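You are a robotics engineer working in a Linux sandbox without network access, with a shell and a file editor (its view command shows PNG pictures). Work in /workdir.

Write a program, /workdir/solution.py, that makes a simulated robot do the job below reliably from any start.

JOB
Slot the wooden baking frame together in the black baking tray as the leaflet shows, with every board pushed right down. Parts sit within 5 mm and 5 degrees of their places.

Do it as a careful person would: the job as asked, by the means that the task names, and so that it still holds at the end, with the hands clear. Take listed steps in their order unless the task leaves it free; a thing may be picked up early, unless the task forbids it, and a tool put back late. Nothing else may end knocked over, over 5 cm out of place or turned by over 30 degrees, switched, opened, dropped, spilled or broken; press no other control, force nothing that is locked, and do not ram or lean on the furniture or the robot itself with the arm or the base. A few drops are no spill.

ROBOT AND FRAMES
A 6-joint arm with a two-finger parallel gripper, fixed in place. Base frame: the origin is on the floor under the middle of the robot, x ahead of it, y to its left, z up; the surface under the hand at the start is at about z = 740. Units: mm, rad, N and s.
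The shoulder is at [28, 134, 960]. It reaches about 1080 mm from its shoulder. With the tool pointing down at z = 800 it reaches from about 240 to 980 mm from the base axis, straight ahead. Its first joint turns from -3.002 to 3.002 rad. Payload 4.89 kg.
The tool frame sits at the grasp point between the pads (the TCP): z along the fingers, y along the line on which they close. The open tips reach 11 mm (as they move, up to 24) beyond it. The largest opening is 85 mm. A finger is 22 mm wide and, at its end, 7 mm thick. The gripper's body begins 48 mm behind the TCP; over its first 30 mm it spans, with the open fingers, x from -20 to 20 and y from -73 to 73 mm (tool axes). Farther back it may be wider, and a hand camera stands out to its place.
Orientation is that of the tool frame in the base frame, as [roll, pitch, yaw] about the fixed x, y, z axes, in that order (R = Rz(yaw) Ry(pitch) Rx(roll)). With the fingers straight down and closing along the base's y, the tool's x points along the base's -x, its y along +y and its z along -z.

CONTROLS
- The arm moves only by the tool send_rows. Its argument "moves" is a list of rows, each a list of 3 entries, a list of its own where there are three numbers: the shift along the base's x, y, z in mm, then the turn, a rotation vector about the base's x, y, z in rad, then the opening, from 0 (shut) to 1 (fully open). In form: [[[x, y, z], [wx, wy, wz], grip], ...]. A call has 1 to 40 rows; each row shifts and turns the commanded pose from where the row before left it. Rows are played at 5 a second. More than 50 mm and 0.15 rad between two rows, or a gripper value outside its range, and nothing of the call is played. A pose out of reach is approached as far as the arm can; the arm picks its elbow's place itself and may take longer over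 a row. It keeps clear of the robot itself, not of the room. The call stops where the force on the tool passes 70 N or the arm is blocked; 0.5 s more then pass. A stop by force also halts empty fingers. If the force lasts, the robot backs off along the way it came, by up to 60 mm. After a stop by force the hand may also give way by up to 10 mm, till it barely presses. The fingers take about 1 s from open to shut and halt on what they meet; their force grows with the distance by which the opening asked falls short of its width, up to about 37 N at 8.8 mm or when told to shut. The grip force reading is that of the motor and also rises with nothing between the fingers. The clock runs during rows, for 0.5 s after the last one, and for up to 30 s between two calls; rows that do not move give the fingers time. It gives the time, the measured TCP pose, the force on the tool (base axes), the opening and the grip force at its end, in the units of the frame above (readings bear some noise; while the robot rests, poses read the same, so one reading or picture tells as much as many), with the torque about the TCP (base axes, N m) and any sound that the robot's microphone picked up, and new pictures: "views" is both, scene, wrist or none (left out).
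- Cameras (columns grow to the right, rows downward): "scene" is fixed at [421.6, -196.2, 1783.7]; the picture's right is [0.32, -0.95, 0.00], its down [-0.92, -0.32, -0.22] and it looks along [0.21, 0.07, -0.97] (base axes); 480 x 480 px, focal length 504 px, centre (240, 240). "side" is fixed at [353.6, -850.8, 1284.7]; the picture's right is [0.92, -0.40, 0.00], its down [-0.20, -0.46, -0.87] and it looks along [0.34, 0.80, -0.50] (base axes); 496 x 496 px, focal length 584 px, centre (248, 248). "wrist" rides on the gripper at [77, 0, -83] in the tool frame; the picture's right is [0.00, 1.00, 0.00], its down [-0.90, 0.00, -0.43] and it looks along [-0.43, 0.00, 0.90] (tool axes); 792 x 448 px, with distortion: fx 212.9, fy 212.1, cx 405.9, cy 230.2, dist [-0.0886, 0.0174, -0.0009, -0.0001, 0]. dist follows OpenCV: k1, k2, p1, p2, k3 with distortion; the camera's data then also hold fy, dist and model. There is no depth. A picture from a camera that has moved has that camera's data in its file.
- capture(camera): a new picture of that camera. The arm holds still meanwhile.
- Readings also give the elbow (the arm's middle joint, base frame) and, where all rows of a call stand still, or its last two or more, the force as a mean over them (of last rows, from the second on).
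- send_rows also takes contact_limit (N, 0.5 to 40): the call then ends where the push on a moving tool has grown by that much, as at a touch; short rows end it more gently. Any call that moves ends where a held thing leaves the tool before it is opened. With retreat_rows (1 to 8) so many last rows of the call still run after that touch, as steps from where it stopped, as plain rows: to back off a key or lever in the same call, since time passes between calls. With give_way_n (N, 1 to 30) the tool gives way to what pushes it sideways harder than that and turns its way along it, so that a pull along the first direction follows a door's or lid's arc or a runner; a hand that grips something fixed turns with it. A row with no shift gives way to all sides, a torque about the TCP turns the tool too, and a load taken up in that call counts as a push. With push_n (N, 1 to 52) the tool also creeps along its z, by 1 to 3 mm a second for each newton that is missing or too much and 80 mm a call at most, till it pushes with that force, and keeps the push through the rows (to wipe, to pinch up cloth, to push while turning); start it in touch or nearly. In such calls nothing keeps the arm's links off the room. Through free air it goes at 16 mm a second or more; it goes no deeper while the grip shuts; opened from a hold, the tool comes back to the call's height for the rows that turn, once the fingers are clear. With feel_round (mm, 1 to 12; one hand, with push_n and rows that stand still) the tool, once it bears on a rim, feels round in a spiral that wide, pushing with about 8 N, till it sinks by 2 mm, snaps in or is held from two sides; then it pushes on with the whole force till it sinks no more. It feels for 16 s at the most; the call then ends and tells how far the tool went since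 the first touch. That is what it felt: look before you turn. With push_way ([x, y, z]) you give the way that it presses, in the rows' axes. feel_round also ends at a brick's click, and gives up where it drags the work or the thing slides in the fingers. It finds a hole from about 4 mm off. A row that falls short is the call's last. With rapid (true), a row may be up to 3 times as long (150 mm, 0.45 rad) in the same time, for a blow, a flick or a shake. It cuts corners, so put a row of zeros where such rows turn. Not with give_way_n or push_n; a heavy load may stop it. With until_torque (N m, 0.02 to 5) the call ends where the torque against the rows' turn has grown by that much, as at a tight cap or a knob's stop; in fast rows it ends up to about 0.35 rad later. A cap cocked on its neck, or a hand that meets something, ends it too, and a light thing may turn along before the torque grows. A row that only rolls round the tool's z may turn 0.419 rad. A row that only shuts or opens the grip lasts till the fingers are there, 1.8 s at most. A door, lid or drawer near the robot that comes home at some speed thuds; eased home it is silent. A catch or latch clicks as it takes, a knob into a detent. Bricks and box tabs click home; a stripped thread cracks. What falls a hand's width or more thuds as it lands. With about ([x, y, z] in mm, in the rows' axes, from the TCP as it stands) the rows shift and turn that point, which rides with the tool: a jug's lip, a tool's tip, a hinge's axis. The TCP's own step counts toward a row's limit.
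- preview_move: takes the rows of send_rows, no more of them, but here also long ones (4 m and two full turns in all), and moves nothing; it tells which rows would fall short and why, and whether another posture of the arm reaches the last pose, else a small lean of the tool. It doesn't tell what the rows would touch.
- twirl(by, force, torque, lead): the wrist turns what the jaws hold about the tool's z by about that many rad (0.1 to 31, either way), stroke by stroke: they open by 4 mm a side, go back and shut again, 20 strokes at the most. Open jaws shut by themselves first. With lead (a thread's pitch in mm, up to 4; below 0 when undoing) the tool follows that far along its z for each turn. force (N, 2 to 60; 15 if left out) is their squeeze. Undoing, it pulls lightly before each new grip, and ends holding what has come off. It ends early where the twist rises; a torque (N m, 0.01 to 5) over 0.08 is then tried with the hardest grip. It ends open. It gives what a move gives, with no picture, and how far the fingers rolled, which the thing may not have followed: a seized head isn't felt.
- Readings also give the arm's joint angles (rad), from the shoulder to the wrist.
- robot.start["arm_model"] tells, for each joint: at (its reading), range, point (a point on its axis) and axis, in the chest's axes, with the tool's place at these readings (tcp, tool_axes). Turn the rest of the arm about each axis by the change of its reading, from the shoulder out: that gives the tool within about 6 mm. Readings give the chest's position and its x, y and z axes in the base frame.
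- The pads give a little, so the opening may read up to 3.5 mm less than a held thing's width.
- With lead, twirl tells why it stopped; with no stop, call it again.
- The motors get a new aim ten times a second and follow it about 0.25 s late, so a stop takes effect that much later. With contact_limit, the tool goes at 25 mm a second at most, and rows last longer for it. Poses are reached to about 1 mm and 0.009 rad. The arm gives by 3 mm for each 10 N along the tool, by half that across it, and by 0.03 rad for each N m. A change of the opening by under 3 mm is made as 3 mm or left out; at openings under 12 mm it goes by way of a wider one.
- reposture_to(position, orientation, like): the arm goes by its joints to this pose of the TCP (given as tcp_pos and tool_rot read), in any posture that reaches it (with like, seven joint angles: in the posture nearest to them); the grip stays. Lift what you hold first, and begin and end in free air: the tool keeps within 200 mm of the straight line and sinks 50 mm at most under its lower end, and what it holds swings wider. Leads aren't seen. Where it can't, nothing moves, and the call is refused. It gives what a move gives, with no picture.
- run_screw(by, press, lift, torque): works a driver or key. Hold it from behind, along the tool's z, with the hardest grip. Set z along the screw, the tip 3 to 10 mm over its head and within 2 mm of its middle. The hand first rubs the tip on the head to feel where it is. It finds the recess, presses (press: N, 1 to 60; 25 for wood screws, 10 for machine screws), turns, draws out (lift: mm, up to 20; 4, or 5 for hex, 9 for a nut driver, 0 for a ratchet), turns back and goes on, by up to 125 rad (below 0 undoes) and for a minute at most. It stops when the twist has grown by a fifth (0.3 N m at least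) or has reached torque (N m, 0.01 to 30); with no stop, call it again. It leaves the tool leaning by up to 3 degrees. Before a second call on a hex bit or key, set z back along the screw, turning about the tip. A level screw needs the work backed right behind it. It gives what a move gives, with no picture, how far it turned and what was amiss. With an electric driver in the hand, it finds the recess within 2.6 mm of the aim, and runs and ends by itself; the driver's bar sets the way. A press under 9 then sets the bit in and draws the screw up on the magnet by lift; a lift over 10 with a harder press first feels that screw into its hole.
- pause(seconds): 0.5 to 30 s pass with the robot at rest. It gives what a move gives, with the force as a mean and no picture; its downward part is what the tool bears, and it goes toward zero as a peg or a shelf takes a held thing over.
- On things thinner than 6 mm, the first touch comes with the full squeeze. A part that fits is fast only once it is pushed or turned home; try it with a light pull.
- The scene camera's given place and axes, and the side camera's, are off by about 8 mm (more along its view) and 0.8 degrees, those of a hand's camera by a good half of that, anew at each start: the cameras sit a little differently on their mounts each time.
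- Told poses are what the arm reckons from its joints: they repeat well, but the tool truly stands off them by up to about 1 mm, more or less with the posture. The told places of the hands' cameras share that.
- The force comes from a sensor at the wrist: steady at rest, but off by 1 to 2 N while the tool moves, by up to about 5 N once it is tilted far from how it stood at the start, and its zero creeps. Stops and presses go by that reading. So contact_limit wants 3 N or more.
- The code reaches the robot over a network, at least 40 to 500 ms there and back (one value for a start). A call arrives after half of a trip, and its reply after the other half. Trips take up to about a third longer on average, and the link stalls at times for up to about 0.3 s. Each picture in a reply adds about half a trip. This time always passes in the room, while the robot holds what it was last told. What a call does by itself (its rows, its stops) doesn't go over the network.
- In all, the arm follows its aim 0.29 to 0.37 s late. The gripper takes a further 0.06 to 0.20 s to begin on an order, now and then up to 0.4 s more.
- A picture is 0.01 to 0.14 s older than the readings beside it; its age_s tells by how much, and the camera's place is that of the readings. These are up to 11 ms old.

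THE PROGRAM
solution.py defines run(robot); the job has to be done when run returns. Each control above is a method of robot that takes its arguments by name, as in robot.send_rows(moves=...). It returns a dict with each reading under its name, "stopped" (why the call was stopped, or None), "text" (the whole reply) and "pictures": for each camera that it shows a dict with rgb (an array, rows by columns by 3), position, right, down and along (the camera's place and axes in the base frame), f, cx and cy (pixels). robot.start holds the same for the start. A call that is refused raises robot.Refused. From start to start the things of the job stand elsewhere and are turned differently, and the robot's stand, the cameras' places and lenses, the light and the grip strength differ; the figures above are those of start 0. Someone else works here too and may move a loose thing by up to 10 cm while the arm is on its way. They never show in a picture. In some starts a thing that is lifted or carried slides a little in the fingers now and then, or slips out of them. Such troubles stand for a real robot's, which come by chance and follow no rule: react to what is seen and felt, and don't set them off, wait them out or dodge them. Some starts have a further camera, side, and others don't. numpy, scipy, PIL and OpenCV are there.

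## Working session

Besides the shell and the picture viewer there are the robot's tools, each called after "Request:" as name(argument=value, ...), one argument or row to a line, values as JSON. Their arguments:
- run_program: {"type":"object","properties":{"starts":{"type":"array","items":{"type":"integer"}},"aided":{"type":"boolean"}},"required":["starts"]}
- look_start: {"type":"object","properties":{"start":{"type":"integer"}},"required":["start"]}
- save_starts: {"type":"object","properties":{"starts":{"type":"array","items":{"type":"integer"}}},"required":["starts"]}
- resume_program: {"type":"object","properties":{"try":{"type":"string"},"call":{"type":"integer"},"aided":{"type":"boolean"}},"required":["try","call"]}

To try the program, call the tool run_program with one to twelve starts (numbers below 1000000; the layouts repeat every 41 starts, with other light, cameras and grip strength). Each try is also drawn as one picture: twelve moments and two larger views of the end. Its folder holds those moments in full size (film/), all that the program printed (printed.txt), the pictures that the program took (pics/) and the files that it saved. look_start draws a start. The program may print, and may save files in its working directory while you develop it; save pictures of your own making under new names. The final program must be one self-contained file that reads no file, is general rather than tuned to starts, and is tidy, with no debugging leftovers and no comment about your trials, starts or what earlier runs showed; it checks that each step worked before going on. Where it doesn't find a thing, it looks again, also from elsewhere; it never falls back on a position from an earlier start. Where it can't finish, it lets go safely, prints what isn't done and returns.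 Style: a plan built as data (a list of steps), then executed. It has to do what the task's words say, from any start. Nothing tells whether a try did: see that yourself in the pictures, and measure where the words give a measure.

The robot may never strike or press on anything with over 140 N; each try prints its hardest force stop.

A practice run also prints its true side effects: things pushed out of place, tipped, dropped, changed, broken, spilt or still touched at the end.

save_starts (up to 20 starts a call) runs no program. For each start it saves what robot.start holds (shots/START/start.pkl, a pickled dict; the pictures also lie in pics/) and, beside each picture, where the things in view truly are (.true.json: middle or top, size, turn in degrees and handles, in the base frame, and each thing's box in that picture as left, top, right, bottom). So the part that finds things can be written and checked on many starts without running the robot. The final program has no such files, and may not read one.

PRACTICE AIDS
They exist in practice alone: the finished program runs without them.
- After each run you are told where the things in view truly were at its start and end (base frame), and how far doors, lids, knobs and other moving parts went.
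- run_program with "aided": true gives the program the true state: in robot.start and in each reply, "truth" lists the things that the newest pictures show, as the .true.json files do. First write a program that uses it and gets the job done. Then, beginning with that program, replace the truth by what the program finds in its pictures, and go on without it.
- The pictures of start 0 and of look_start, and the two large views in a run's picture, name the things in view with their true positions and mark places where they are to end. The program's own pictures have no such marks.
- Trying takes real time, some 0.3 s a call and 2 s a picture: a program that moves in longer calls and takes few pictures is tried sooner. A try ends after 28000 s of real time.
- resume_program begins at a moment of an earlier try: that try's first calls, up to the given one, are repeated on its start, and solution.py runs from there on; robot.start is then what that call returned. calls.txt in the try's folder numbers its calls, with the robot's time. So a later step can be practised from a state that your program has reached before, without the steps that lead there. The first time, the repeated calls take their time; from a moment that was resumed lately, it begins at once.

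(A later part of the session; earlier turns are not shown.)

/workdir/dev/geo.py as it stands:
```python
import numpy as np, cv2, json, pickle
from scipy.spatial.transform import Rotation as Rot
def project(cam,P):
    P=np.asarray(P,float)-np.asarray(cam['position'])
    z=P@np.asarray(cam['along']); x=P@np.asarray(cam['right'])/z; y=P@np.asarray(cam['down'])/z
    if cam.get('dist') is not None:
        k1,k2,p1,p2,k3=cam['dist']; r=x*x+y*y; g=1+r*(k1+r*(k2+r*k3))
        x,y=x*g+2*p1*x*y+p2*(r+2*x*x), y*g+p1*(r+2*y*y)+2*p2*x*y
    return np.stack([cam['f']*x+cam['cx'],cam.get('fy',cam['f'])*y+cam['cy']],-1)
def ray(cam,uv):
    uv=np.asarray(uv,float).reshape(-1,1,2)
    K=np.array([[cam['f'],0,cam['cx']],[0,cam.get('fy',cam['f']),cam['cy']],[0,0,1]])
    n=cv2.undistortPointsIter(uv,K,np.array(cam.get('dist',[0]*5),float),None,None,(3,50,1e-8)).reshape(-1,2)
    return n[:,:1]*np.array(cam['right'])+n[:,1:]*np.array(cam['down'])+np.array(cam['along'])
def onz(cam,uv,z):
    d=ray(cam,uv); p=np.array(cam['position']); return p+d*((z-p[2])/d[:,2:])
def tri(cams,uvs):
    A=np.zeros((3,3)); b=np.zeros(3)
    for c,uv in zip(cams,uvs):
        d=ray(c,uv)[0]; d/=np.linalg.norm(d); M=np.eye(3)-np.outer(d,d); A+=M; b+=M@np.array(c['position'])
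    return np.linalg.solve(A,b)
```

View /workdir/dev/t.png

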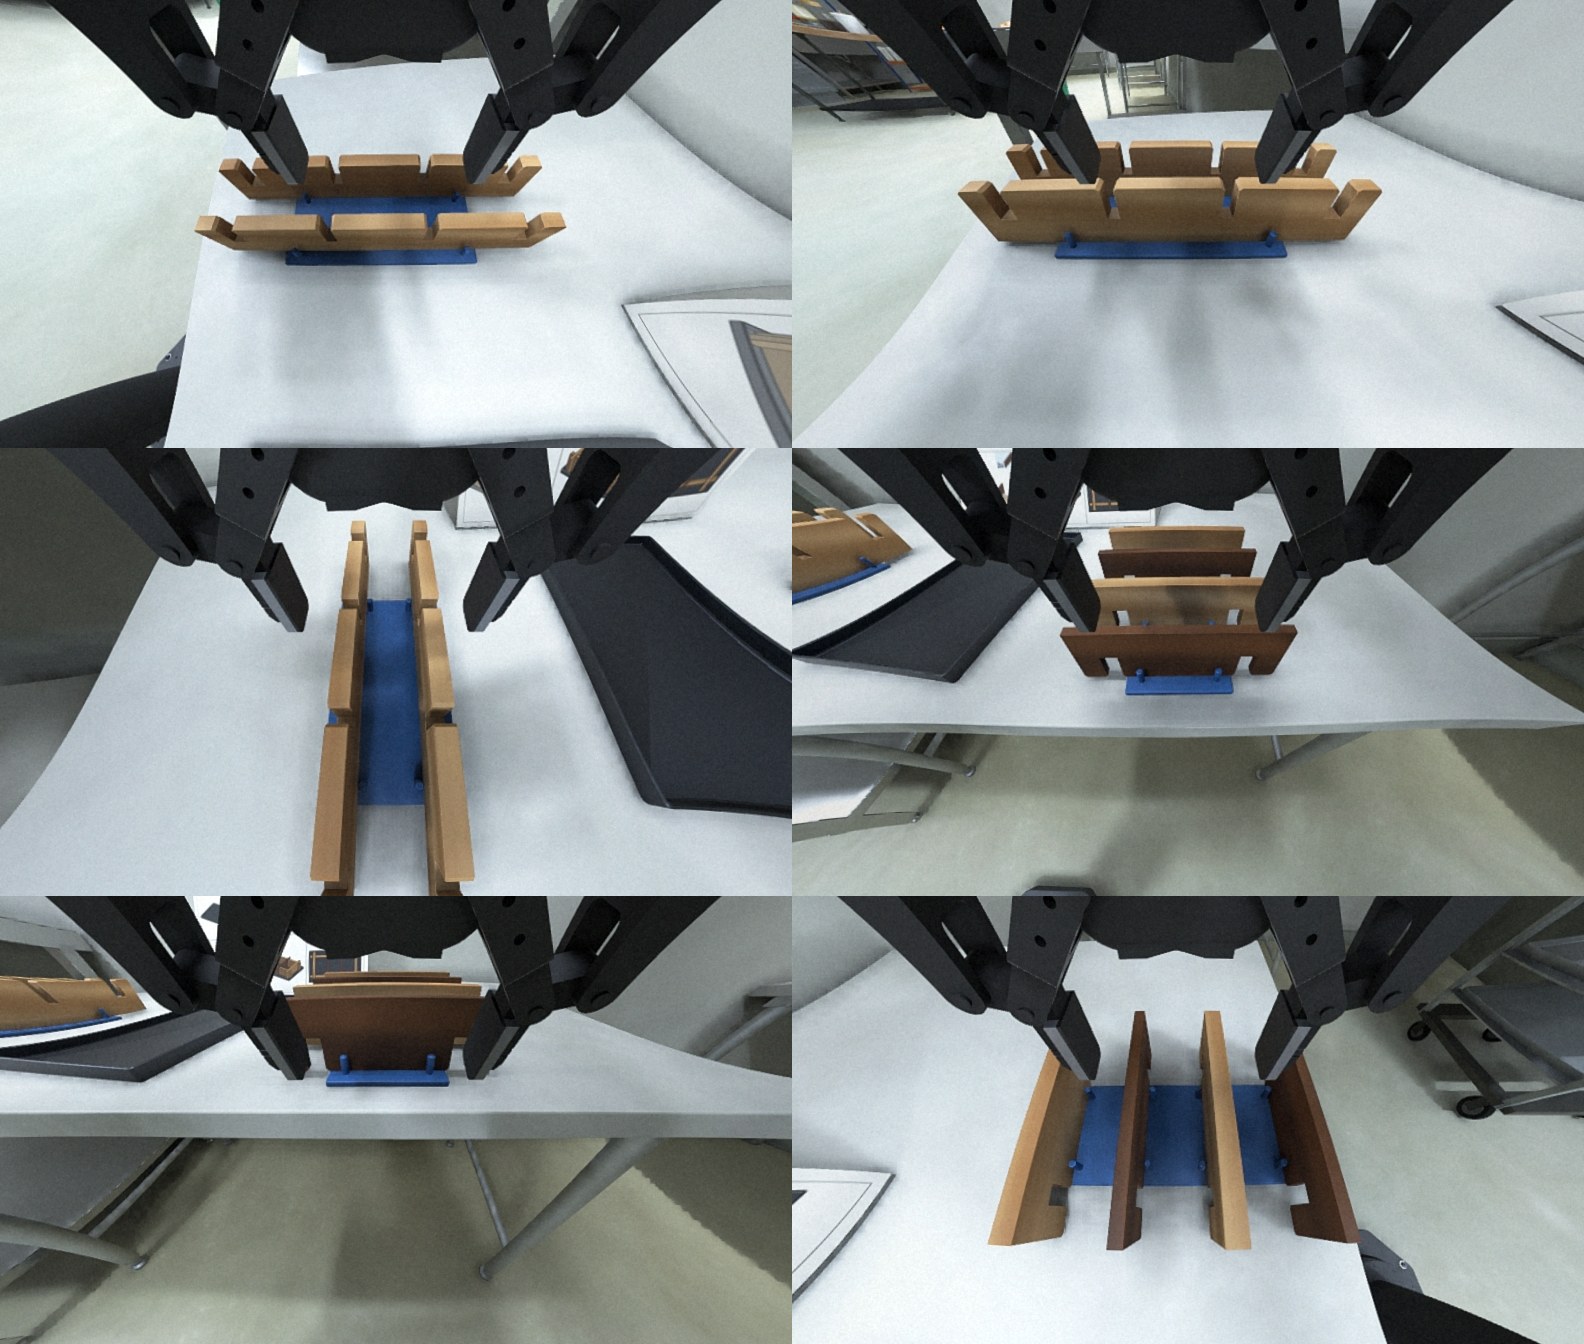

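View /workdir/dev/t2.png

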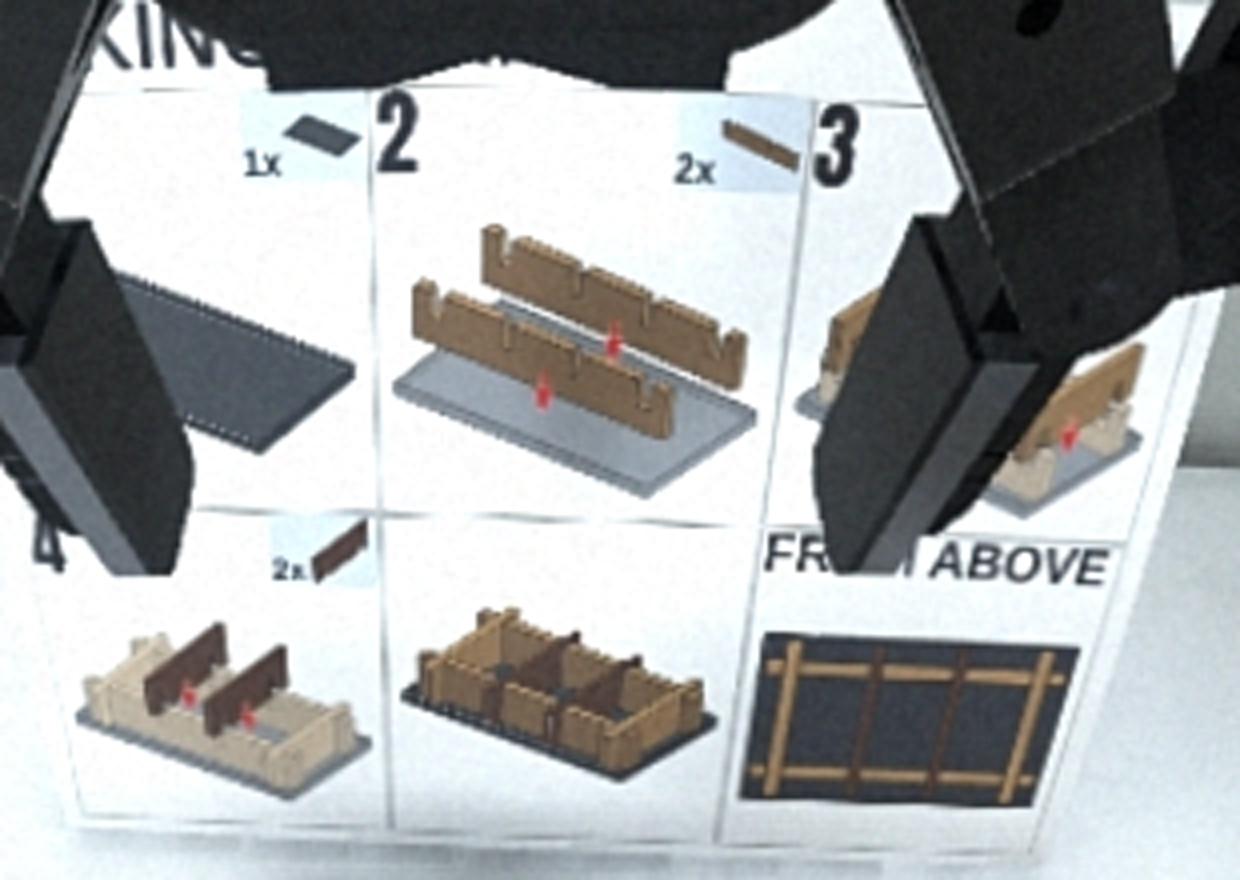

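```bash
cd /workdir; cat > solution.py <<'E'
import numpy as np, cv2, pickle
from scipy.spatial.transform import Rotation as Rot
def Rdown(yaw, tilt=0):
    return Rot.from_euler('z',yaw,degrees=True)*Rot.from_euler('y',-tilt,degrees=True)*Rot.from_euler('xyz',[np.pi,0,np.pi])
def run(robot):
    st={'r':robot.start,'n':0}
    def move(p,R,g=1.0):
        r=st['r']; p0=np.array(r['tcp_pos']); R0=Rot.from_euler('xyz',r['tool_rot'])
        d=np.array(p,float)-p0; w=(R*R0.inv()).as_rotvec()
        n=int(max(1,np.ceil(np.linalg.norm(d)/40),np.ceil(np.linalg.norm(w)/0.14)))
        r=robot.send_rows(moves=[[(d/n).tolist(),(w/n).tolist(),g]]*n+[[[0,0,0],[0,0,0],g]]*2)
        st['r']=r
        print(np.round(p,1), 'err',np.round(np.array(r['tcp_pos'])-p,2), np.round((Rot.from_euler('xyz',r['tool_rot'])*R.inv()).as_rotvec(),4), r['stopped'])
    def shot(name):
        r=robot.capture(camera='wrist'); r['pose']=st['r']; pickle.dump(r,open(name+'.pkl','wb'))
    def U(y): return np.array([np.cos(np.radians(y)),np.sin(np.radians(y)),0])
    L=np.array([704,202,0.]); Z=np.array([0,0,1.])
    k=0
    move(L+Z*900,Rdown(80))
    for a in (-130,-45,45,130):
        move(L+a*U(-10)+Z*828+U(80)*30,Rdown(80,0)); shot(f'L{k}'); k+=1
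        move(L+a*U(-10)+Z*828+U(80)*30,Rdown(80,30)); shot(f'L{k}'); k+=1
    for a in (130,45,-45):
        move(L+a*U(-10)+Z*828+U(80)*60,Rdown(80,0)); shot(f'L{k}'); k+=1
    move(L+Z*900,Rdown(80)); shot(f'L{k}'); k+=1
    move(L+Z*860,Rdown(-10)); shot(f'L{k}'); k+=1
    move(L+Z*860,Rdown(-100)); shot(f'L{k}'); k+=1
    T=np.array([719,-71,0.]); k=0
    for y in (-99,-9,81):
        move(T+Z*880,Rdown(y)); shot(f'T{k}'); k+=1
    move(T+Z*790,Rdown(81)); shot(f'T{k}'); k+=1
    move(T+Z*790+U(-9)*-80,Rdown(-9)); shot(f'T{k}'); k+=1
    move(T+Z*900,Rdown(-9))
    C=np.array([550,-374,0.]); k=0
    move(C+Z*900,Rdown(0))
    for a in (-62,0,62):
        move(C+a*U(90)+Z*828+U(0)*20,Rdown(0,35)); shot(f'C{k}'); k+=1
    move(C+Z*860,Rdown(0))
    for a in (-62,62):
        move(C+a*U(90)+Z*830+U(0)*84,Rdown(0,15)); shot(f'C{k}'); k+=1
    move(C+Z*870+U(0)*96,Rdown(0)); shot(f'C{k}'); k+=1
    move(C+Z*870+U(0)*96,Rdown(-90)); shot(f'C{k}'); k+=1
    move(C+Z*870+U(0)*96,Rdown(0))
    move(C+Z*870+U(0)*96,Rdown(90)); shot(f'C{k}'); k+=1
    # small corrections
    p=C+Z*870+U(0)*96
    for i in range(4): move(p,Rdown(90))
    for d in (0.3,0.6,0.9,0.6,0.3): move(p+[d,0,0],Rdown(90+d/3))
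E
```

```text
(no output)
```

Request:
run_program(
  starts=[0],
  aided=true,
)

```text
start 0: the program ran to its end; ended at 121 s after 68 calls; force stops 0; side effects: none; picture: runs/005_start0/film.png
truly, at the start (base frame, mm): black baking tray middle [719.0, -71.0, 748.0], turned 171.0 degrees; long board middle [715.0, 265.0, 775.0], turned -10.0 degrees; end board middle [614.0, -374.0, 775.0], turned -90.0 degrees; thin divider middle [550.0, -374.0, 775.0], turned -90.0 degrees; long board middle [704.0, 202.0, 775.0], turned -10.0 degrees; end board middle [742.0, -373.0, 775.0], turned -90.0 degrees; thin divider middle [678.0, -373.0, 775.0], turned -90.0 degrees; drying stand middle [709.0, 233.0, 751.0], turned -10.0 degrees
truly, at the end (base frame, mm): black baking tray middle [719.0, -71.0, 748.0], turned 171.0 degrees; long board middle [715.0, 265.0, 775.0], turned -10.0 degrees; end board middle [614.0, -374.0, 775.0], turned -90.0 degrees; thin divider middle [550.0, -374.0, 775.0], turned -90.0 degrees; long board middle [704.0, 202.0, 775.0], turned -10.0 degrees; end board middle [742.0, -373.0, 775.0], turned -90.0 degrees; thin divider middle [678.0, -373.0, 775.0], turned -90.0 degrees; drying stand middle [646.0, -374.0, 751.0], turned -90.0 degrees; baking frame leaflet middle [1021.0, -123.0, 873.0], turned -93.0 degrees
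16 0.0003] None
[753.5 223.7 828. ] err [ 0.77 -0.43 -0.4 ] [-0.0038 -0.0007 -0.0025] None
[837.2 209.  828. ] err [-1.53  0.13  0.1 ] [ 0.0027 -0.0021  0.0053] None
[837.2 209.  828. ] err [ 0.97  0.03 -0.3 ] [0.0029 0.0026 0.0001] None
[842.4 238.5 828. ] err [0.26 0.79 0.5 ] [0.0003 0.0016 0.0003] None
[758.7 253.3 828. ] err [-0.64 -0.57 -0.7 ] [0.0003 0.0016 0.0003] None
[670.1 268.9 828. ] err [0.4 0.2 0.8] [0.0003 0.0016 0.0003] None
[704. 202. 900.] err [-0.1 -0.7 -0.3] [-0.0055 -0.0027  0.0003] None
[704. 202. 860.] err [ 0.2  0.7 -0.2] [-0.0035  0.0006 -0.0051] None
[704. 202. 860.] err [ 0.8  0.  -0.1] [-0.0079 -0.0043 -0.0002] None
[719. -71. 880.] err [-0.8 -0.6  0.1] [ 0.0047 -0.0023  0.0023] None
[719. -71. 880.] err [ 0.4 -0.4  0. ] [ 0.0011 -0.0032 -0.0015] None
[719. -71. 880.] err [ 0.4 -0.3  0.1] [ 0.0008 -0.0078  0.0039] None
[719. -71. 790.] err [-0.2 -0.1  0.4] [-0.002  -0.0001  0.0019] None
[640.  -58.5 790. ] err [0.02 0.69 0.  ] [-0.0019 -0.0017  0.0005] None
[719. -71. 900.] err [-0.1  0.4 -0.1] [ 0.007   0.0019 -0.0085] None
[ 550. -374.  900.] err [-0.4 -0.5  0.2] [-0.0016  0.002   0.0056] None
[ 570. -436.  828.] err [0.4 0.7 0.9] [ 0.0046 -0.0041  0.0016] None
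[ 570. -374.  828.] err [ 0.1 -0.7 -1. ] [-0.007   0.0019 -0.0065] None
[ 570. -312.  828.] err [ 0.   0.4 -0.1] [0.0013 0.0039 0.0015] None
[ 550. -374.  860.] err [-0.1  0.   1. ] [ 0.0036 -0.002   0.0004] None
[ 634. -436.  830.] err [-0.4 -0.3 -0.4] [0.0015 0.0018 0.0008] None
[ 634. -312.  830.] err [-0.1  0.2  0.2] [ 0.0006 -0.0002  0.0006] None
[ 646. -374.  870.] err [ 0.3 -0.1 -0.5] [ 0.0016 -0.005   0.0004] None
[ 646. -374.  870.] err [ 0.7 -0.5 -0.9] [-0.003   0.0046  0.0012] None
[ 646. -374.  870.] err [-0.7 -0.3  1.1] [-0.0016  0.002  -0.0016] None
[ 646. -374.  870.] err [0.4 0.  0.1] [-0.002  -0.0006 -0.0032] None
[ 646. -374.  870.] err [0.4 0.  0.2] [-0.002  -0.0006 -0.0052] None
[ 646. -374.  870.] err [-0.2 -0.5 -0.8] [-0.002   0.0006  0.0038] None
[ 646. -374.  870.] err [0.1 0.5 0.5] [0.007  0.0016 0.0038] None
[ 646. -374.  870.] err [ 0.2 -0.1  0.2] [-0.002  -0.0006 -0.0052] None
[ 646.3 -374.   870. ] err [ 0.  -0.2 -1. ] [-0.002   0.0006  0.0021] None
[ 646.6 -374.   870. ] err [-0.2 -0.1  0.2] [-0.002   0.0006  0.0003] None
[ 646.9 -374.   870. ] err [-0.6 -0.2  0.2] [-0.002   0.0006 -0.0014] None
[ 646.6 -374.   870. ] err [ 0.7 -0.1  0.5] [0.007  0.0016 0.0003] None
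[ 646.3 -374.   870. ] err [-0.6  0.6 -0.5] [-0.002   0.0006  0.0021] None
```

```bash
cd /workdir; python3 - <<'E'
import pickle,cv2,numpy as np,glob,sys
sys.path.insert(0,'dev')
from geo import *
def U(y): return np.array([np.cos(np.radians(y)),np.sin(np.radians(y)),0])
def rect(n,O,u,v,ur,vr,s=10):
    c=pickle.load(open(f'runs/005_start0/{n}.pkl','rb'))['pictures']['wrist']
    a,b=np.meshgrid(np.arange(ur[0],ur[1],1/s),np.arange(vr[1],vr[0],-1/s))
    uv=project(c,O+a[...,None]*u+b[...,None]*v).astype(np.float32)
    return cv2.remap(c['rgb'][:,:,::-1].copy(),uv[...,0],uv[...,1],cv2.INTER_CUBIC)
L=np.array([704,202,775.])-7*U(80); Z=np.array([0,0,1.])
r1=[rect(f'L{k}',L,U(-10),Z,(a-40,a+40),(-20,45),5) for k,a in ((1,-130),(3,-45),(5,45),(7,130))]
r2=[rect(f'L{k}',L+Z*29,U(-10),U(80),(a-40,a+40),(-25,40),5) for k,a in ((0,-130),(10,-45),(9,45),(8,130))]
C=np.array([550-4.5,-374,775.]); C2=np.array([614-7,-374,775.])
r3=[rect('C0',C,U(90),Z,(-100,-20),(-35,30),5),rect('C2',C,U(90),Z,(20,100),(-35,30),5),rect('C3',C2,U(90),Z,(-100,-20),(-35,30),5),rect('C4',C2,U(90),Z,(20,100),(-35,30),5)]
cv2.imwrite('dev/t.png',np.vstack([np.hstack(r1),np.hstack(r2),np.hstack(r3)]))
E
```

```text
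(no output)
```

View /workdir/dev/t.png

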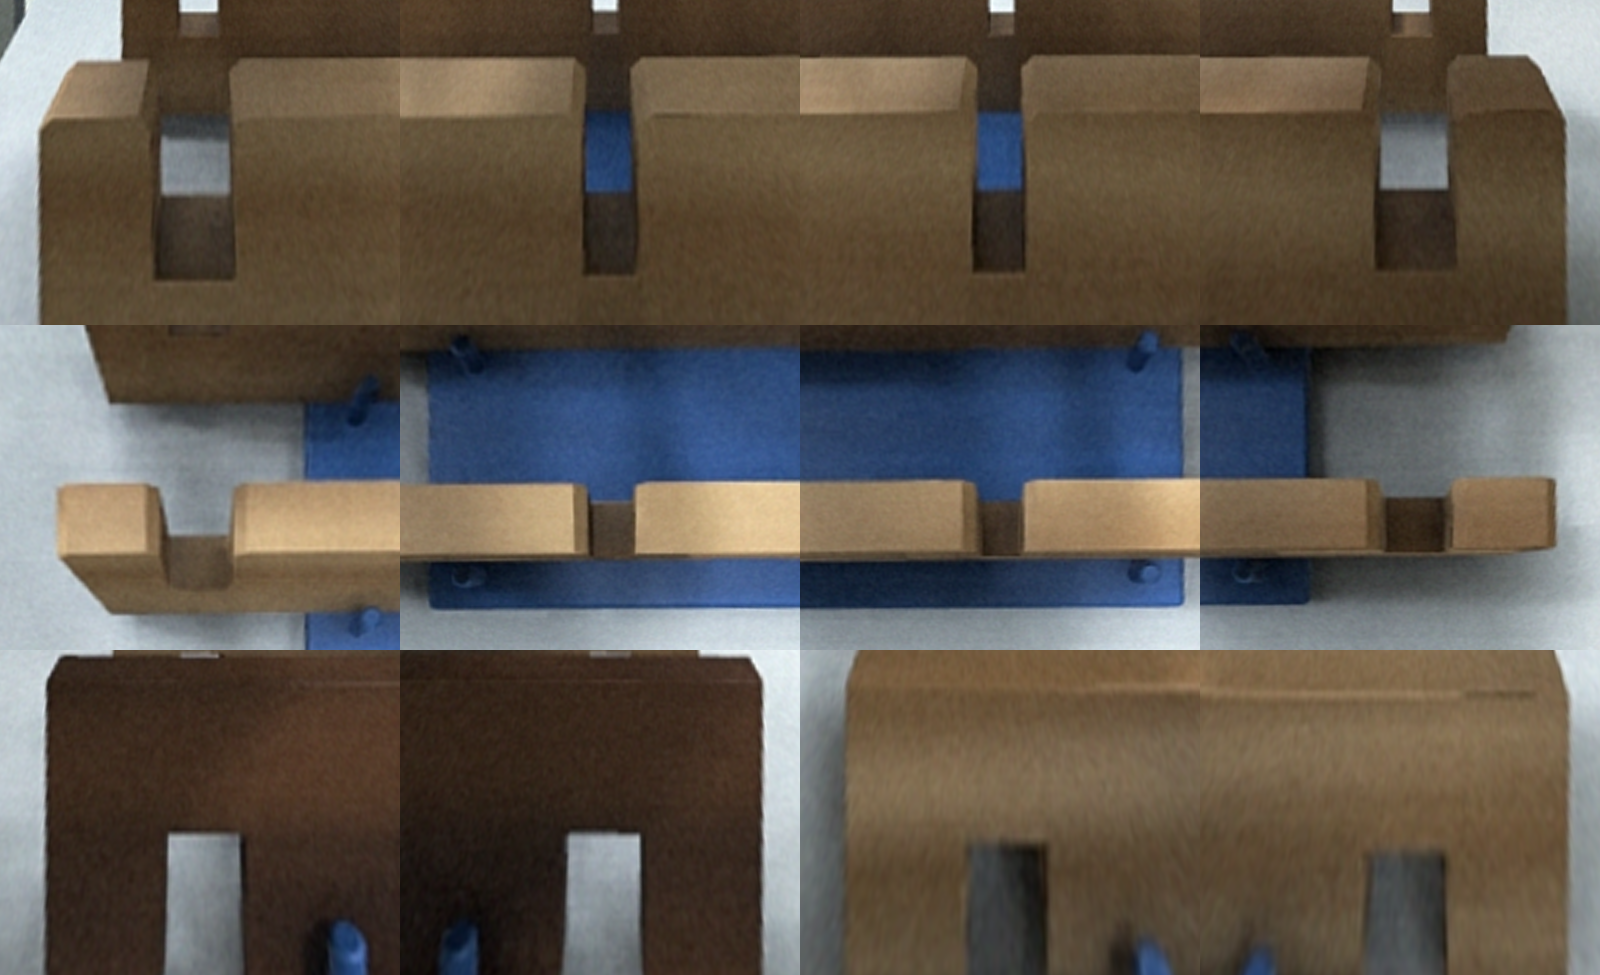

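```bash
cd /workdir; python3 - <<'E'
import pickle, json, numpy as np
for s in range(40):
    d=pickle.load(open(f'shots/{s}/start.pkl','rb'))
    T={}
    for c in d['pictures']:
        for t in json.load(open(f'shots/{s}/pics/000_{c}.true.json'))['things']:
            T[(t['name'],tuple(t['centre']))]=t
    p0=np.array(d['arm_model']['point'][0])+np.array(d['chest position'])
    out=[]
    for k in sorted(T):
        t=T[k]
        if t['name']=='drying stand' or 'leaf' in t['name']: continue
        c=np.array(t['centre'][:2])-p0[:2]
        if 'tray' in t['name']:
            u=np.array([np.cos(np.radians(t['yaw'])),np.sin(np.radians(t['yaw']))])
            out.append('trayend %d'%max(np.linalg.norm(c+130*u),np.linalg.norm(c-130*u)))
        else:
            rel=(t['yaw']-np.degrees(np.arctan2(c[1],c[0]))+90)%180-90
            out.append('%s %d(%d)'%(t['name'][0],np.linalg.norm(c),rel))
    print(s,p0.round(),' '.join(out), d['pictures']['wrist']['f'])
E
```

```text
0 [ 60.   0. 960.] trayend 792 e 668(-55) e 777(-61) l 675(-27) l 706(-32) t 616(-52) t 721(-58) 212.9
1 [ 60.   0. 960.] trayend 793 e 851(-89) e 979(-89) l 711(-4) l 719(-9) t 786(-89) t 914(-89) 212.9
2 [ 60.  -0. 960.] trayend 865 e 863(-36) e 945(-42) l 731(-29) l 764(-33) t 826(-33) t 903(-39) 212.9
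3 [ 60.   0. 960.] trayend 711 e 811(-61) e 926(-65) l 632(-32) l 669(-37) t 755(-59) t 867(-63) 212.9
4 [ 60.   0. 960.] trayend 558 e 718(-61) e 831(-65) l 608(-17) l 630(-23) t 663(-58) t 774(-63) 212.9
5 [ 60.  -0. 960.] trayend 690 e 638(-52) e 743(-58) l 701(-8) l 695(-2) t 588(-48) t 690(-55) 212.9
6 [ 60.   0. 960.] trayend 707 e 717(-71) e 839(-74) l 587(-11) l 577(-5) t 656(-70) t 778(-73) 212.9
7 [ 60.   0. 960.] trayend 723 e 803(-80) e 929(-82) l 695(7) l 706(12) t 739(-80) t 866(-81) 212.9
8 [ 60.   0. 960.] trayend 859 e 776(-70) e 898(-73) l 741(-41) l 785(-44) t 716(-68) t 837(-71) 212.9
9 [ 60.  -0. 960.] trayend 780 e 801(-71) e 924(-73) l 676(-22) l 703(-27) t 741(-69) t 862(-72) 212.9
10 [ 60.   0. 960.] trayend 721 e 801(-44) e 896(-50) l 823(-13) l 810(-8) t 757(-41) t 847(-47) 212.9
11 [ 60.  -0. 960.] trayend 843 e 799(-57) e 909(-61) l 747(-20) l 771(-24) t 746(-54) t 854(-59) 212.9
12 [ 60.   0. 960.] trayend 712 e 798(-88) e 925(-88) l 713(3) l 720(8) t 734(-88) t 861(-88) 212.9
13 [ 60.  -0. 960.] trayend 827 e 819(-25) e 881(-33) l 675(-22) l 701(-27) t 794(-21) t 848(-29) 212.9
14 [ 60.   0. 960.] trayend 728 e 629(-37) e 714(-45) l 733(-11) l 722(-6) t 593(-32) t 671(-41) 212.9
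15 [ 60.  -0. 960.] trayend 796 e 739(-58) e 849(-62) l 730(-17) l 751(-22) t 685(-55) t 793(-60) 212.9
16 [ 60.  -0. 960.] trayend 720 e 812(-46) e 910(-52) l 772(-16) l 757(-11) t 766(-43) t 860(-49) 212.9
17 [ 60.   0. 960.] trayend 795 e 761(-68) e 881(-71) l 729(-20) l 754(-25) t 702(-66) t 820(-69) 212.9
18 [ 60.   0. 960.] trayend 702 e 799(-40) e 888(-47) l 824(-16) l 845(-20) t 759(-37) t 843(-44) 212.9
19 [ 60.   0. 960.] trayend 837 e 726(-46) e 823(-52) l 767(-41) l 811(-44) t 680(-42) t 773(-49) 212.9
20 [ 60.   0. 960.] trayend 871 e 821(-43) e 913(-48) l 784(-11) l 774(-7) t 778(-39) t 866(-46) 212.9
21 [ 60.   0. 960.] trayend 880 e 806(-38) e 890(-45) l 816(-4) l 814(0) t 767(-34) t 847(-41) 212.9
22 [ 60.  -0. 960.] trayend 762 e 786(-82) e 913(-83) l 733(-23) l 761(-28) t 723(-81) t 850(-82) 212.9
23 [ 60.   0. 960.] trayend 816 e 825(-76) e 950(-78) l 800(-13) l 817(-17) t 763(-75) t 887(-77) 212.9
24 [ 60.  -0. 960.] trayend 785 e 814(-72) e 937(-74) l 756(-12) l 773(-17) t 755(-70) t 876(-73) 212.9
25 [ 60.   0. 960.] trayend 885 e 877(-34) e 955(-41) l 737(-20) l 762(-24) t 842(-31) t 914(-38) 212.9
26 [ 60.   0. 960.] trayend 677 e 729(-13) e 770(-22) l 645(-7) l 640(-2) t 716(-8) t 747(-18) 212.9
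27 [ 60.  -0. 960.] trayend 736 e 718(-59) e 830(-63) l 712(-15) l 698(-10) t 663(-56) t 773(-61) 212.9
28 [ 60.   0. 960.] trayend 772 e 858(-60) e 970(-63) l 572(-24) l 601(-29) t 803(-57) t 914(-62) 212.9
29 [ 60.   0. 960.] trayend 719 e 781(-49) e 882(-54) l 661(-7) l 673(-13) t 734(-46) t 830(-52) 212.9
30 [ 60.  -0. 960.] trayend 741 e 712(-60) e 826(-64) l 678(-12) l 667(-6) t 657(-57) t 768(-62) 212.9
31 [ 60.   0. 960.] trayend 736 e 772(-82) e 899(-83) l 600(-23) l 628(-28) t 709(-82) t 835(-83) 212.9
32 [ 60.   0. 960.] trayend 682 e 852(-52) e 957(-57) l 617(-5) l 614(0) t 802(-50) t 904(-55) 212.9
33 [ 60.  -0. 960.] trayend 682 e 745(-42) e 836(-48) l 729(-17) l 713(-12) t 704(-38) t 789(-45) 212.9
34 [ 60.   0. 960.] trayend 722 e 755(-87) e 883(-88) l 635(-11) l 651(-16) t 691(-87) t 818(-87) 212.9
35 [ 60.  -0. 960.] trayend 749 e 861(-67) e 981(-70) l 663(-16) l 683(-21) t 802(-66) t 921(-69) 212.9
36 [ 60.  -0. 960.] trayend 657 e 805(-73) e 929(-75) l 666(-19) l 647(-14) t 745(-71) t 867(-74) 212.9
37 [ 60.  -0. 960.] trayend 716 e 843(-52) e 948(-57) l 776(-16) l 797(-21) t 793(-49) t 894(-55) 212.9
38 [ 60.   0. 960.] trayend 649 e 801(-59) e 914(-64) l 522(-17) l 545(-23) t 746(-57) t 858(-62) 212.9
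39 [ 60.   0. 960.] trayend 778 e 743(-48) e 844(-54) l 739(-2) l 738(2) t 697(-45) t 792(-51) 212.9
```

Request:
save_starts(
  starts=[41,42,83,1026,5003,100001],
)

```text
shots/41: start.pkl, pics/000_scene.true.json, pics/000_wrist.true.json, pics/000_side.true.json
shots/42: start.pkl, pics/000_scene.true.json, pics/000_wrist.true.json, pics/000_side.true.json
shots/83: start.pkl, pics/000_scene.true.json, pics/000_wrist.true.json, pics/000_side.true.json
shots/1026: start.pkl, pics/000_scene.true.json, pics/000_wrist.true.json, pics/000_side.true.json
shots/5003: start.pkl, pics/000_scene.true.json, pics/000_wrist.true.json, pics/000_side.true.json
shots/100001: start.pkl, pics/000_scene.true.json, pics/000_wrist.true.json, pics/000_side.true.json
```

```bash
cd /workdir; python3 - <<'E'
import pickle, json, numpy as np
for s in [0,41,1,42,83,1026,5003,100001,2]:
    d=pickle.load(open(f'shots/{s}/start.pkl','rb'))
    T={}
    for c in d['pictures']:
        for t in json.load(open(f'shots/{s}/pics/000_{c}.true.json'))['things']:
            T[(t['name'],tuple(t['centre']))]=t
    print(s,s%41,d['tcp_pos'],list(d['pictures']),d['pictures']['scene']['position'],d['pictures']['scene']['f'],[(k[1],T[k]['yaw']) for k in sorted(T) if k[0][0] in 'be'], d['pictures']['wrist']['f'],d['pictures']['wrist']['dist'])
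E
cat > solution.py <<'E'
import numpy as np, cv2, pickle
from scipy.spatial.transform import Rotation as Rot
def Rdown(yaw, tilt=0):
    return Rot.from_euler('z',yaw,degrees=True)*Rot.from_euler('y',-tilt,degrees=True)*Rot.from_euler('xyz',[np.pi,0,np.pi])
def run(robot):
    r=robot.start
    cmd=[np.array(r['tcp_pos']),Rot.from_euler('xyz',r['tool_rot'])]
    def move(p,R,g=1.0,n=None,still=1,tag=''):
        d=np.array(p,float)-cmd[0]; w=(R*cmd[1].inv()).as_rotvec()
        n=n or int(max(1,np.ceil(np.linalg.norm(d)/40),np.ceil(np.linalg.norm(w)/0.14)))
        r=robot.send_rows(moves=[[(d/n).tolist(),(w/n).tolist(),g]]*n+[[[0,0,0],[0,0,0],g]]*still)
        cmd[:]=np.array(p,float),R
        print(tag,np.round(p,1), 'err',np.round(np.array(r['tcp_pos'])-p,1), np.round(1000*(Rot.from_euler('xyz',r['tool_rot'])*R.inv()).as_rotvec(),0), r['joint angles'], r['stopped'] or '')
    p=np.array([720,-70,900.])
    move(p,Rdown(0))
    move(p,Rdown(0),still=8)
    for i in list(range(1,14))+list(range(12,-1,-1)): move(p,Rdown(np.degrees(0.002*i)),tag=f'yaw{2*i}')
    for i in list(range(1,9))+list(range(7,-1,-1)): move(p+[0,0.4*i,0],Rdown(0),tag='y')
    for i in list(range(1,9))+list(range(7,-1,-1)): move(p+[0.4*i,0,0],Rdown(0),tag='x')
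    for i in range(4):
        move(p+[0,0,40],Rdown(0),tag='up'); move(p,Rdown(0),tag='down')
    for i in range(10): move(p-[0,0,3*i],Rdown(0),tag='z')
E
```

```text
0 0 [505.7, 241.9, 994.9] ['scene', 'wrist', 'side'] [ 421.6 -196.2 1783.7] 503.9 [((719.0, -71.0, 748.0), 171.0), ((614.0, -374.0, 775.0), -90.0), ((742.0, -373.0, 775.0), -90.0)] 212.9 [-0.0886  0.0174 -0.0009 -0.0001  0.    ]
41 0 [407.1, -341.6, 979.9] ['scene', 'wrist', 'side'] [ 458.2  193.3 1755.1] 445.3 [((719.0, -71.0, 748.0), 171.0), ((614.0, -374.0, 775.0), -90.0), ((742.0, -373.0, 775.0), -90.0)] 212.9 [-0.0886  0.0174 -0.0009 -0.0001  0.    ]
1 1 [361.3, -442.9, 983.0] ['scene', 'wrist', 'side'] [ 493.4 -459.7 1811.4] 519.2 [((714.0, -110.0, 748.0), 172.0), ((742.0, -509.0, 775.0), -126.0), ((845.0, -585.0, 775.0), -126.0)] 212.9 [-0.0886  0.0174 -0.0009 -0.0001  0.    ]
42 1 [446.0, -459.1, 1034.1] ['scene', 'wrist', 'side'] [ 797.5 -368.7 1816.4] 479.5 [((714.0, -110.0, 748.0), 172.0), ((742.0, -509.0, 775.0), -126.0), ((845.0, -585.0, 775.0), -126.0)] 212.9 [-0.0886  0.0174 -0.0009 -0.0001  0.    ]
83 1 [287.9, -494.8, 1030.9] ['scene', 'wrist', 'side'] [ 350.2 -624.8 2137.4] 659.4 [((714.0, -110.0, 748.0), 172.0), ((742.0, -509.0, 775.0), -126.0), ((845.0, -585.0, 775.0), -126.0)] 212.9 [-0.0886  0.0174 -0.0009 -0.0001  0.    ]
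1026 1 [554.8, 79.0, 1076.9] ['scene', 'wrist', 'side'] [ 534.2 -532.7 1762.9] 502.7 [((714.0, -111.0, 748.0), 172.0), ((742.0, -509.0, 775.0), -126.0), ((845.0, -585.0, 775.0), -126.0)] 212.9 [-0.0886  0.0174 -0.0009 -0.0001  0.    ]
5003 1 [435.6, -57.2, 1013.6] ['scene', 'wrist', 'side'] [ 529.4 -404.2 1801.8] 497.2 [((714.0, -111.0, 748.0), 172.0), ((742.0, -509.0, 775.0), -126.0), ((845.0, -585.0, 775.0), -126.0)] 212.9 [-0.0886  0.0174 -0.0009 -0.0001  0.    ]
100001 2 [549.1, 113.6, 1071.0] ['scene', 'wrist', 'side'] [ 628.4 -245.9 1817.3] 493.6 [((810.0, -178.0, 748.0), 120.0), ((756.0, -511.0, 775.0), -73.0), ((878.0, -474.0, 775.0), -73.0)] 212.9 [-0.0886  0.0174 -0.0009 -0.0001  0.    ]
2 2 [429.8, -87.1, 1015.0] ['scene', 'wrist', 'side'] [ 556.7 -392.  1805.4] 445.1 [((810.0, -178.0, 748.0), 120.0), ((756.0, -511.0, 775.0), -73.0), ((878.0, -474.0, 775.0), -73.0)] 212.9 [-0.0886  0.0174 -0.0009 -0.0001  0.    ]
```

Request:
run_program(
  starts=[0],
  aided=true,
)

```text
start 0: the program ran to its end; ended at 120 s after 78 calls; force stops 0; side effects: none; picture: runs/007_start0/film.png
truly, at the start (base frame, mm): black baking tray middle [719.0, -71.0, 748.0], turned 171.0 degrees; long board middle [715.0, 265.0, 775.0], turned -10.0 degrees; end board middle [614.0, -374.0, 775.0], turned -90.0 degrees; thin divider middle [550.0, -374.0, 775.0], turned -90.0 degrees; long board middle [704.0, 202.0, 775.0], turned -10.0 degrees; end board middle [742.0, -373.0, 775.0], turned -90.0 degrees; thin divider middle [678.0, -373.0, 775.0], turned -90.0 degrees; drying stand middle [709.0, 233.0, 751.0], turned -10.0 degrees
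truly, at the end (base frame, mm): black baking tray middle [719.0, -71.0, 748.0], turned 171.0 degrees; long board middle [715.0, 265.0, 775.0], turned -10.0 degrees; end board middle [614.0, -374.0, 775.0], turned -90.0 degrees; thin divider middle [550.0, -374.0, 775.0], turned -90.0 degrees; long board middle [704.0, 202.0, 775.0], turned -10.0 degrees; end board middle [742.0, -373.0, 775.0], turned -90.0 degrees; thin divider middle [678.0, -373.0, 775.0], turned -90.0 degrees; baking frame leaflet middle [1021.0, -123.0, 873.0], turned -93.0 degrees; drying stand middle [709.0, 233.0, 751.0], turned -10.0 degrees; drying stand middle [646.0, -374.0, 751.0], turned -90.0 degrees
1] [1. 2. 0.] [-0.309, 0.511, 0.0, 1.56, 2.072, 1.571, -0.307] 
x [722. -70. 900.] err [-0.2  0.   0. ] [1. 2. 0.] [-0.309, 0.511, 0.0, 1.56, 2.072, 1.571, -0.307] 
x [721.6 -70.  900. ] err [0.2 0.  0. ] [1. 2. 0.] [-0.309, 0.511, 0.0, 1.56, 2.072, 1.571, -0.307] 
x [721.2 -70.  900. ] err [-0.5 -0.3  0. ] [1. 2. 0.] [-0.309, 0.51, 0.0, 1.564, 2.072, 1.571, -0.309] 
x [720.8 -70.  900. ] err [ 0.  -0.2  0. ] [1. 2. 0.] [-0.309, 0.51, 0.0, 1.564, 2.072, 1.571, -0.309] 
x [720.4 -70.  900. ] err [ 0.4 -0.2  0. ] [1. 2. 0.] [-0.309, 0.51, 0.0, 1.564, 2.072, 1.571, -0.309] 
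x [720. -70. 900.] err [-0.3 -0.6  0. ] [1. 2. 0.] [-0.311, 0.508, 0.0, 1.566, 2.073, 1.571, -0.309] 
up [720. -70. 940.] err [-0.5  0.3  0. ] [1. 2. 0.] [-0.309, 0.466, 0.0, 1.518, 1.983, 1.571, -0.307] 
down [720. -70. 900.] err [-0.3  0.2  0.1] [1. 2. 0.] [-0.309, 0.508, 0.0, 1.567, 2.073, 1.571, -0.309] 
up [720. -70. 940.] err [-0.2  0.2  0.3] [1. 0. 0.] [-0.309, 0.466, 0.0, 1.518, 1.983, 1.571, -0.307] 
down [720. -70. 900.] err [-0.4  0.2  0.2] [1. 2. 0.] [-0.309, 0.508, 0.0, 1.567, 2.073, 1.571, -0.307] 
up [720. -70. 940.] err [-0.3  0.3  0.4] [1. 0. 0.] [-0.309, 0.466, 0.0, 1.518, 1.983, 1.571, -0.307] 
down [720. -70. 900.] err [-0.1  0.2  0.3] [1. 2. 0.] [-0.309, 0.508, 0.0, 1.566, 2.072, 1.571, -0.307] 
up [720. -70. 940.] err [0.  0.2 0.3] [1. 0. 0.] [-0.309, 0.466, 0.0, 1.517, 1.983, 1.571, -0.307] 
down [720. -70. 900.] err [0.2 0.  0. ] [1. 2. 0.] [-0.309, 0.508, 0.0, 1.566, 2.072, 1.571, -0.307] 
z [720. -70. 900.] err [0.2 0.  0.1] [1. 2. 0.] [-0.309, 0.508, 0.0, 1.566, 2.073, 1.571, -0.307] 
z [720. -70. 897.] err [0.  0.2 0.3] [1. 2. 0.] [-0.309, 0.511, 0.0, 1.569, 2.079, 1.571, -0.307] 
z [720. -70. 894.] err [0.1 0.  0.2] [1. 0. 0.] [-0.309, 0.515, 0.0, 1.573, 2.086, 1.571, -0.307] 
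z [720. -70. 891.] err [0.4 0.1 0.2] [1. 2. 0.] [-0.309, 0.518, 0.0, 1.574, 2.093, 1.571, -0.307] 
z [720. -70. 888.] err [0.  0.2 0. ] [1. 2. 0.] [-0.309, 0.522, 0.0, 1.578, 2.1, 1.571, -0.307] 
z [720. -70. 885.] err [0.  0.4 0.2] [1. 2. 0.] [-0.309, 0.527, 0.0, 1.581, 2.107, 1.571, -0.307] 
z [720. -70. 882.] err [0.1 0.1 0.1] [1. 2. 0.] [-0.309, 0.531, 0.0, 1.583, 2.112, 1.571, -0.307] 
z [720. -70. 879.] err [0.1 0.2 0.1] [1. 2. 0.] [-0.309, 0.534, 0.0, 1.587, 2.119, 1.571, -0.307] 
z [720. -70. 876.] err [-0.8 -0.1  0.1] [1. 2. 0.] [-0.309, 0.536, 0.0, 1.593, 2.128, 1.571, -0.309] 
z [720. -70. 873.] err [-0.8  0.   0.3] [1. 2. 0.] [-0.309, 0.539, 0.0, 1.595, 2.133, 1.571, -0.309]
```

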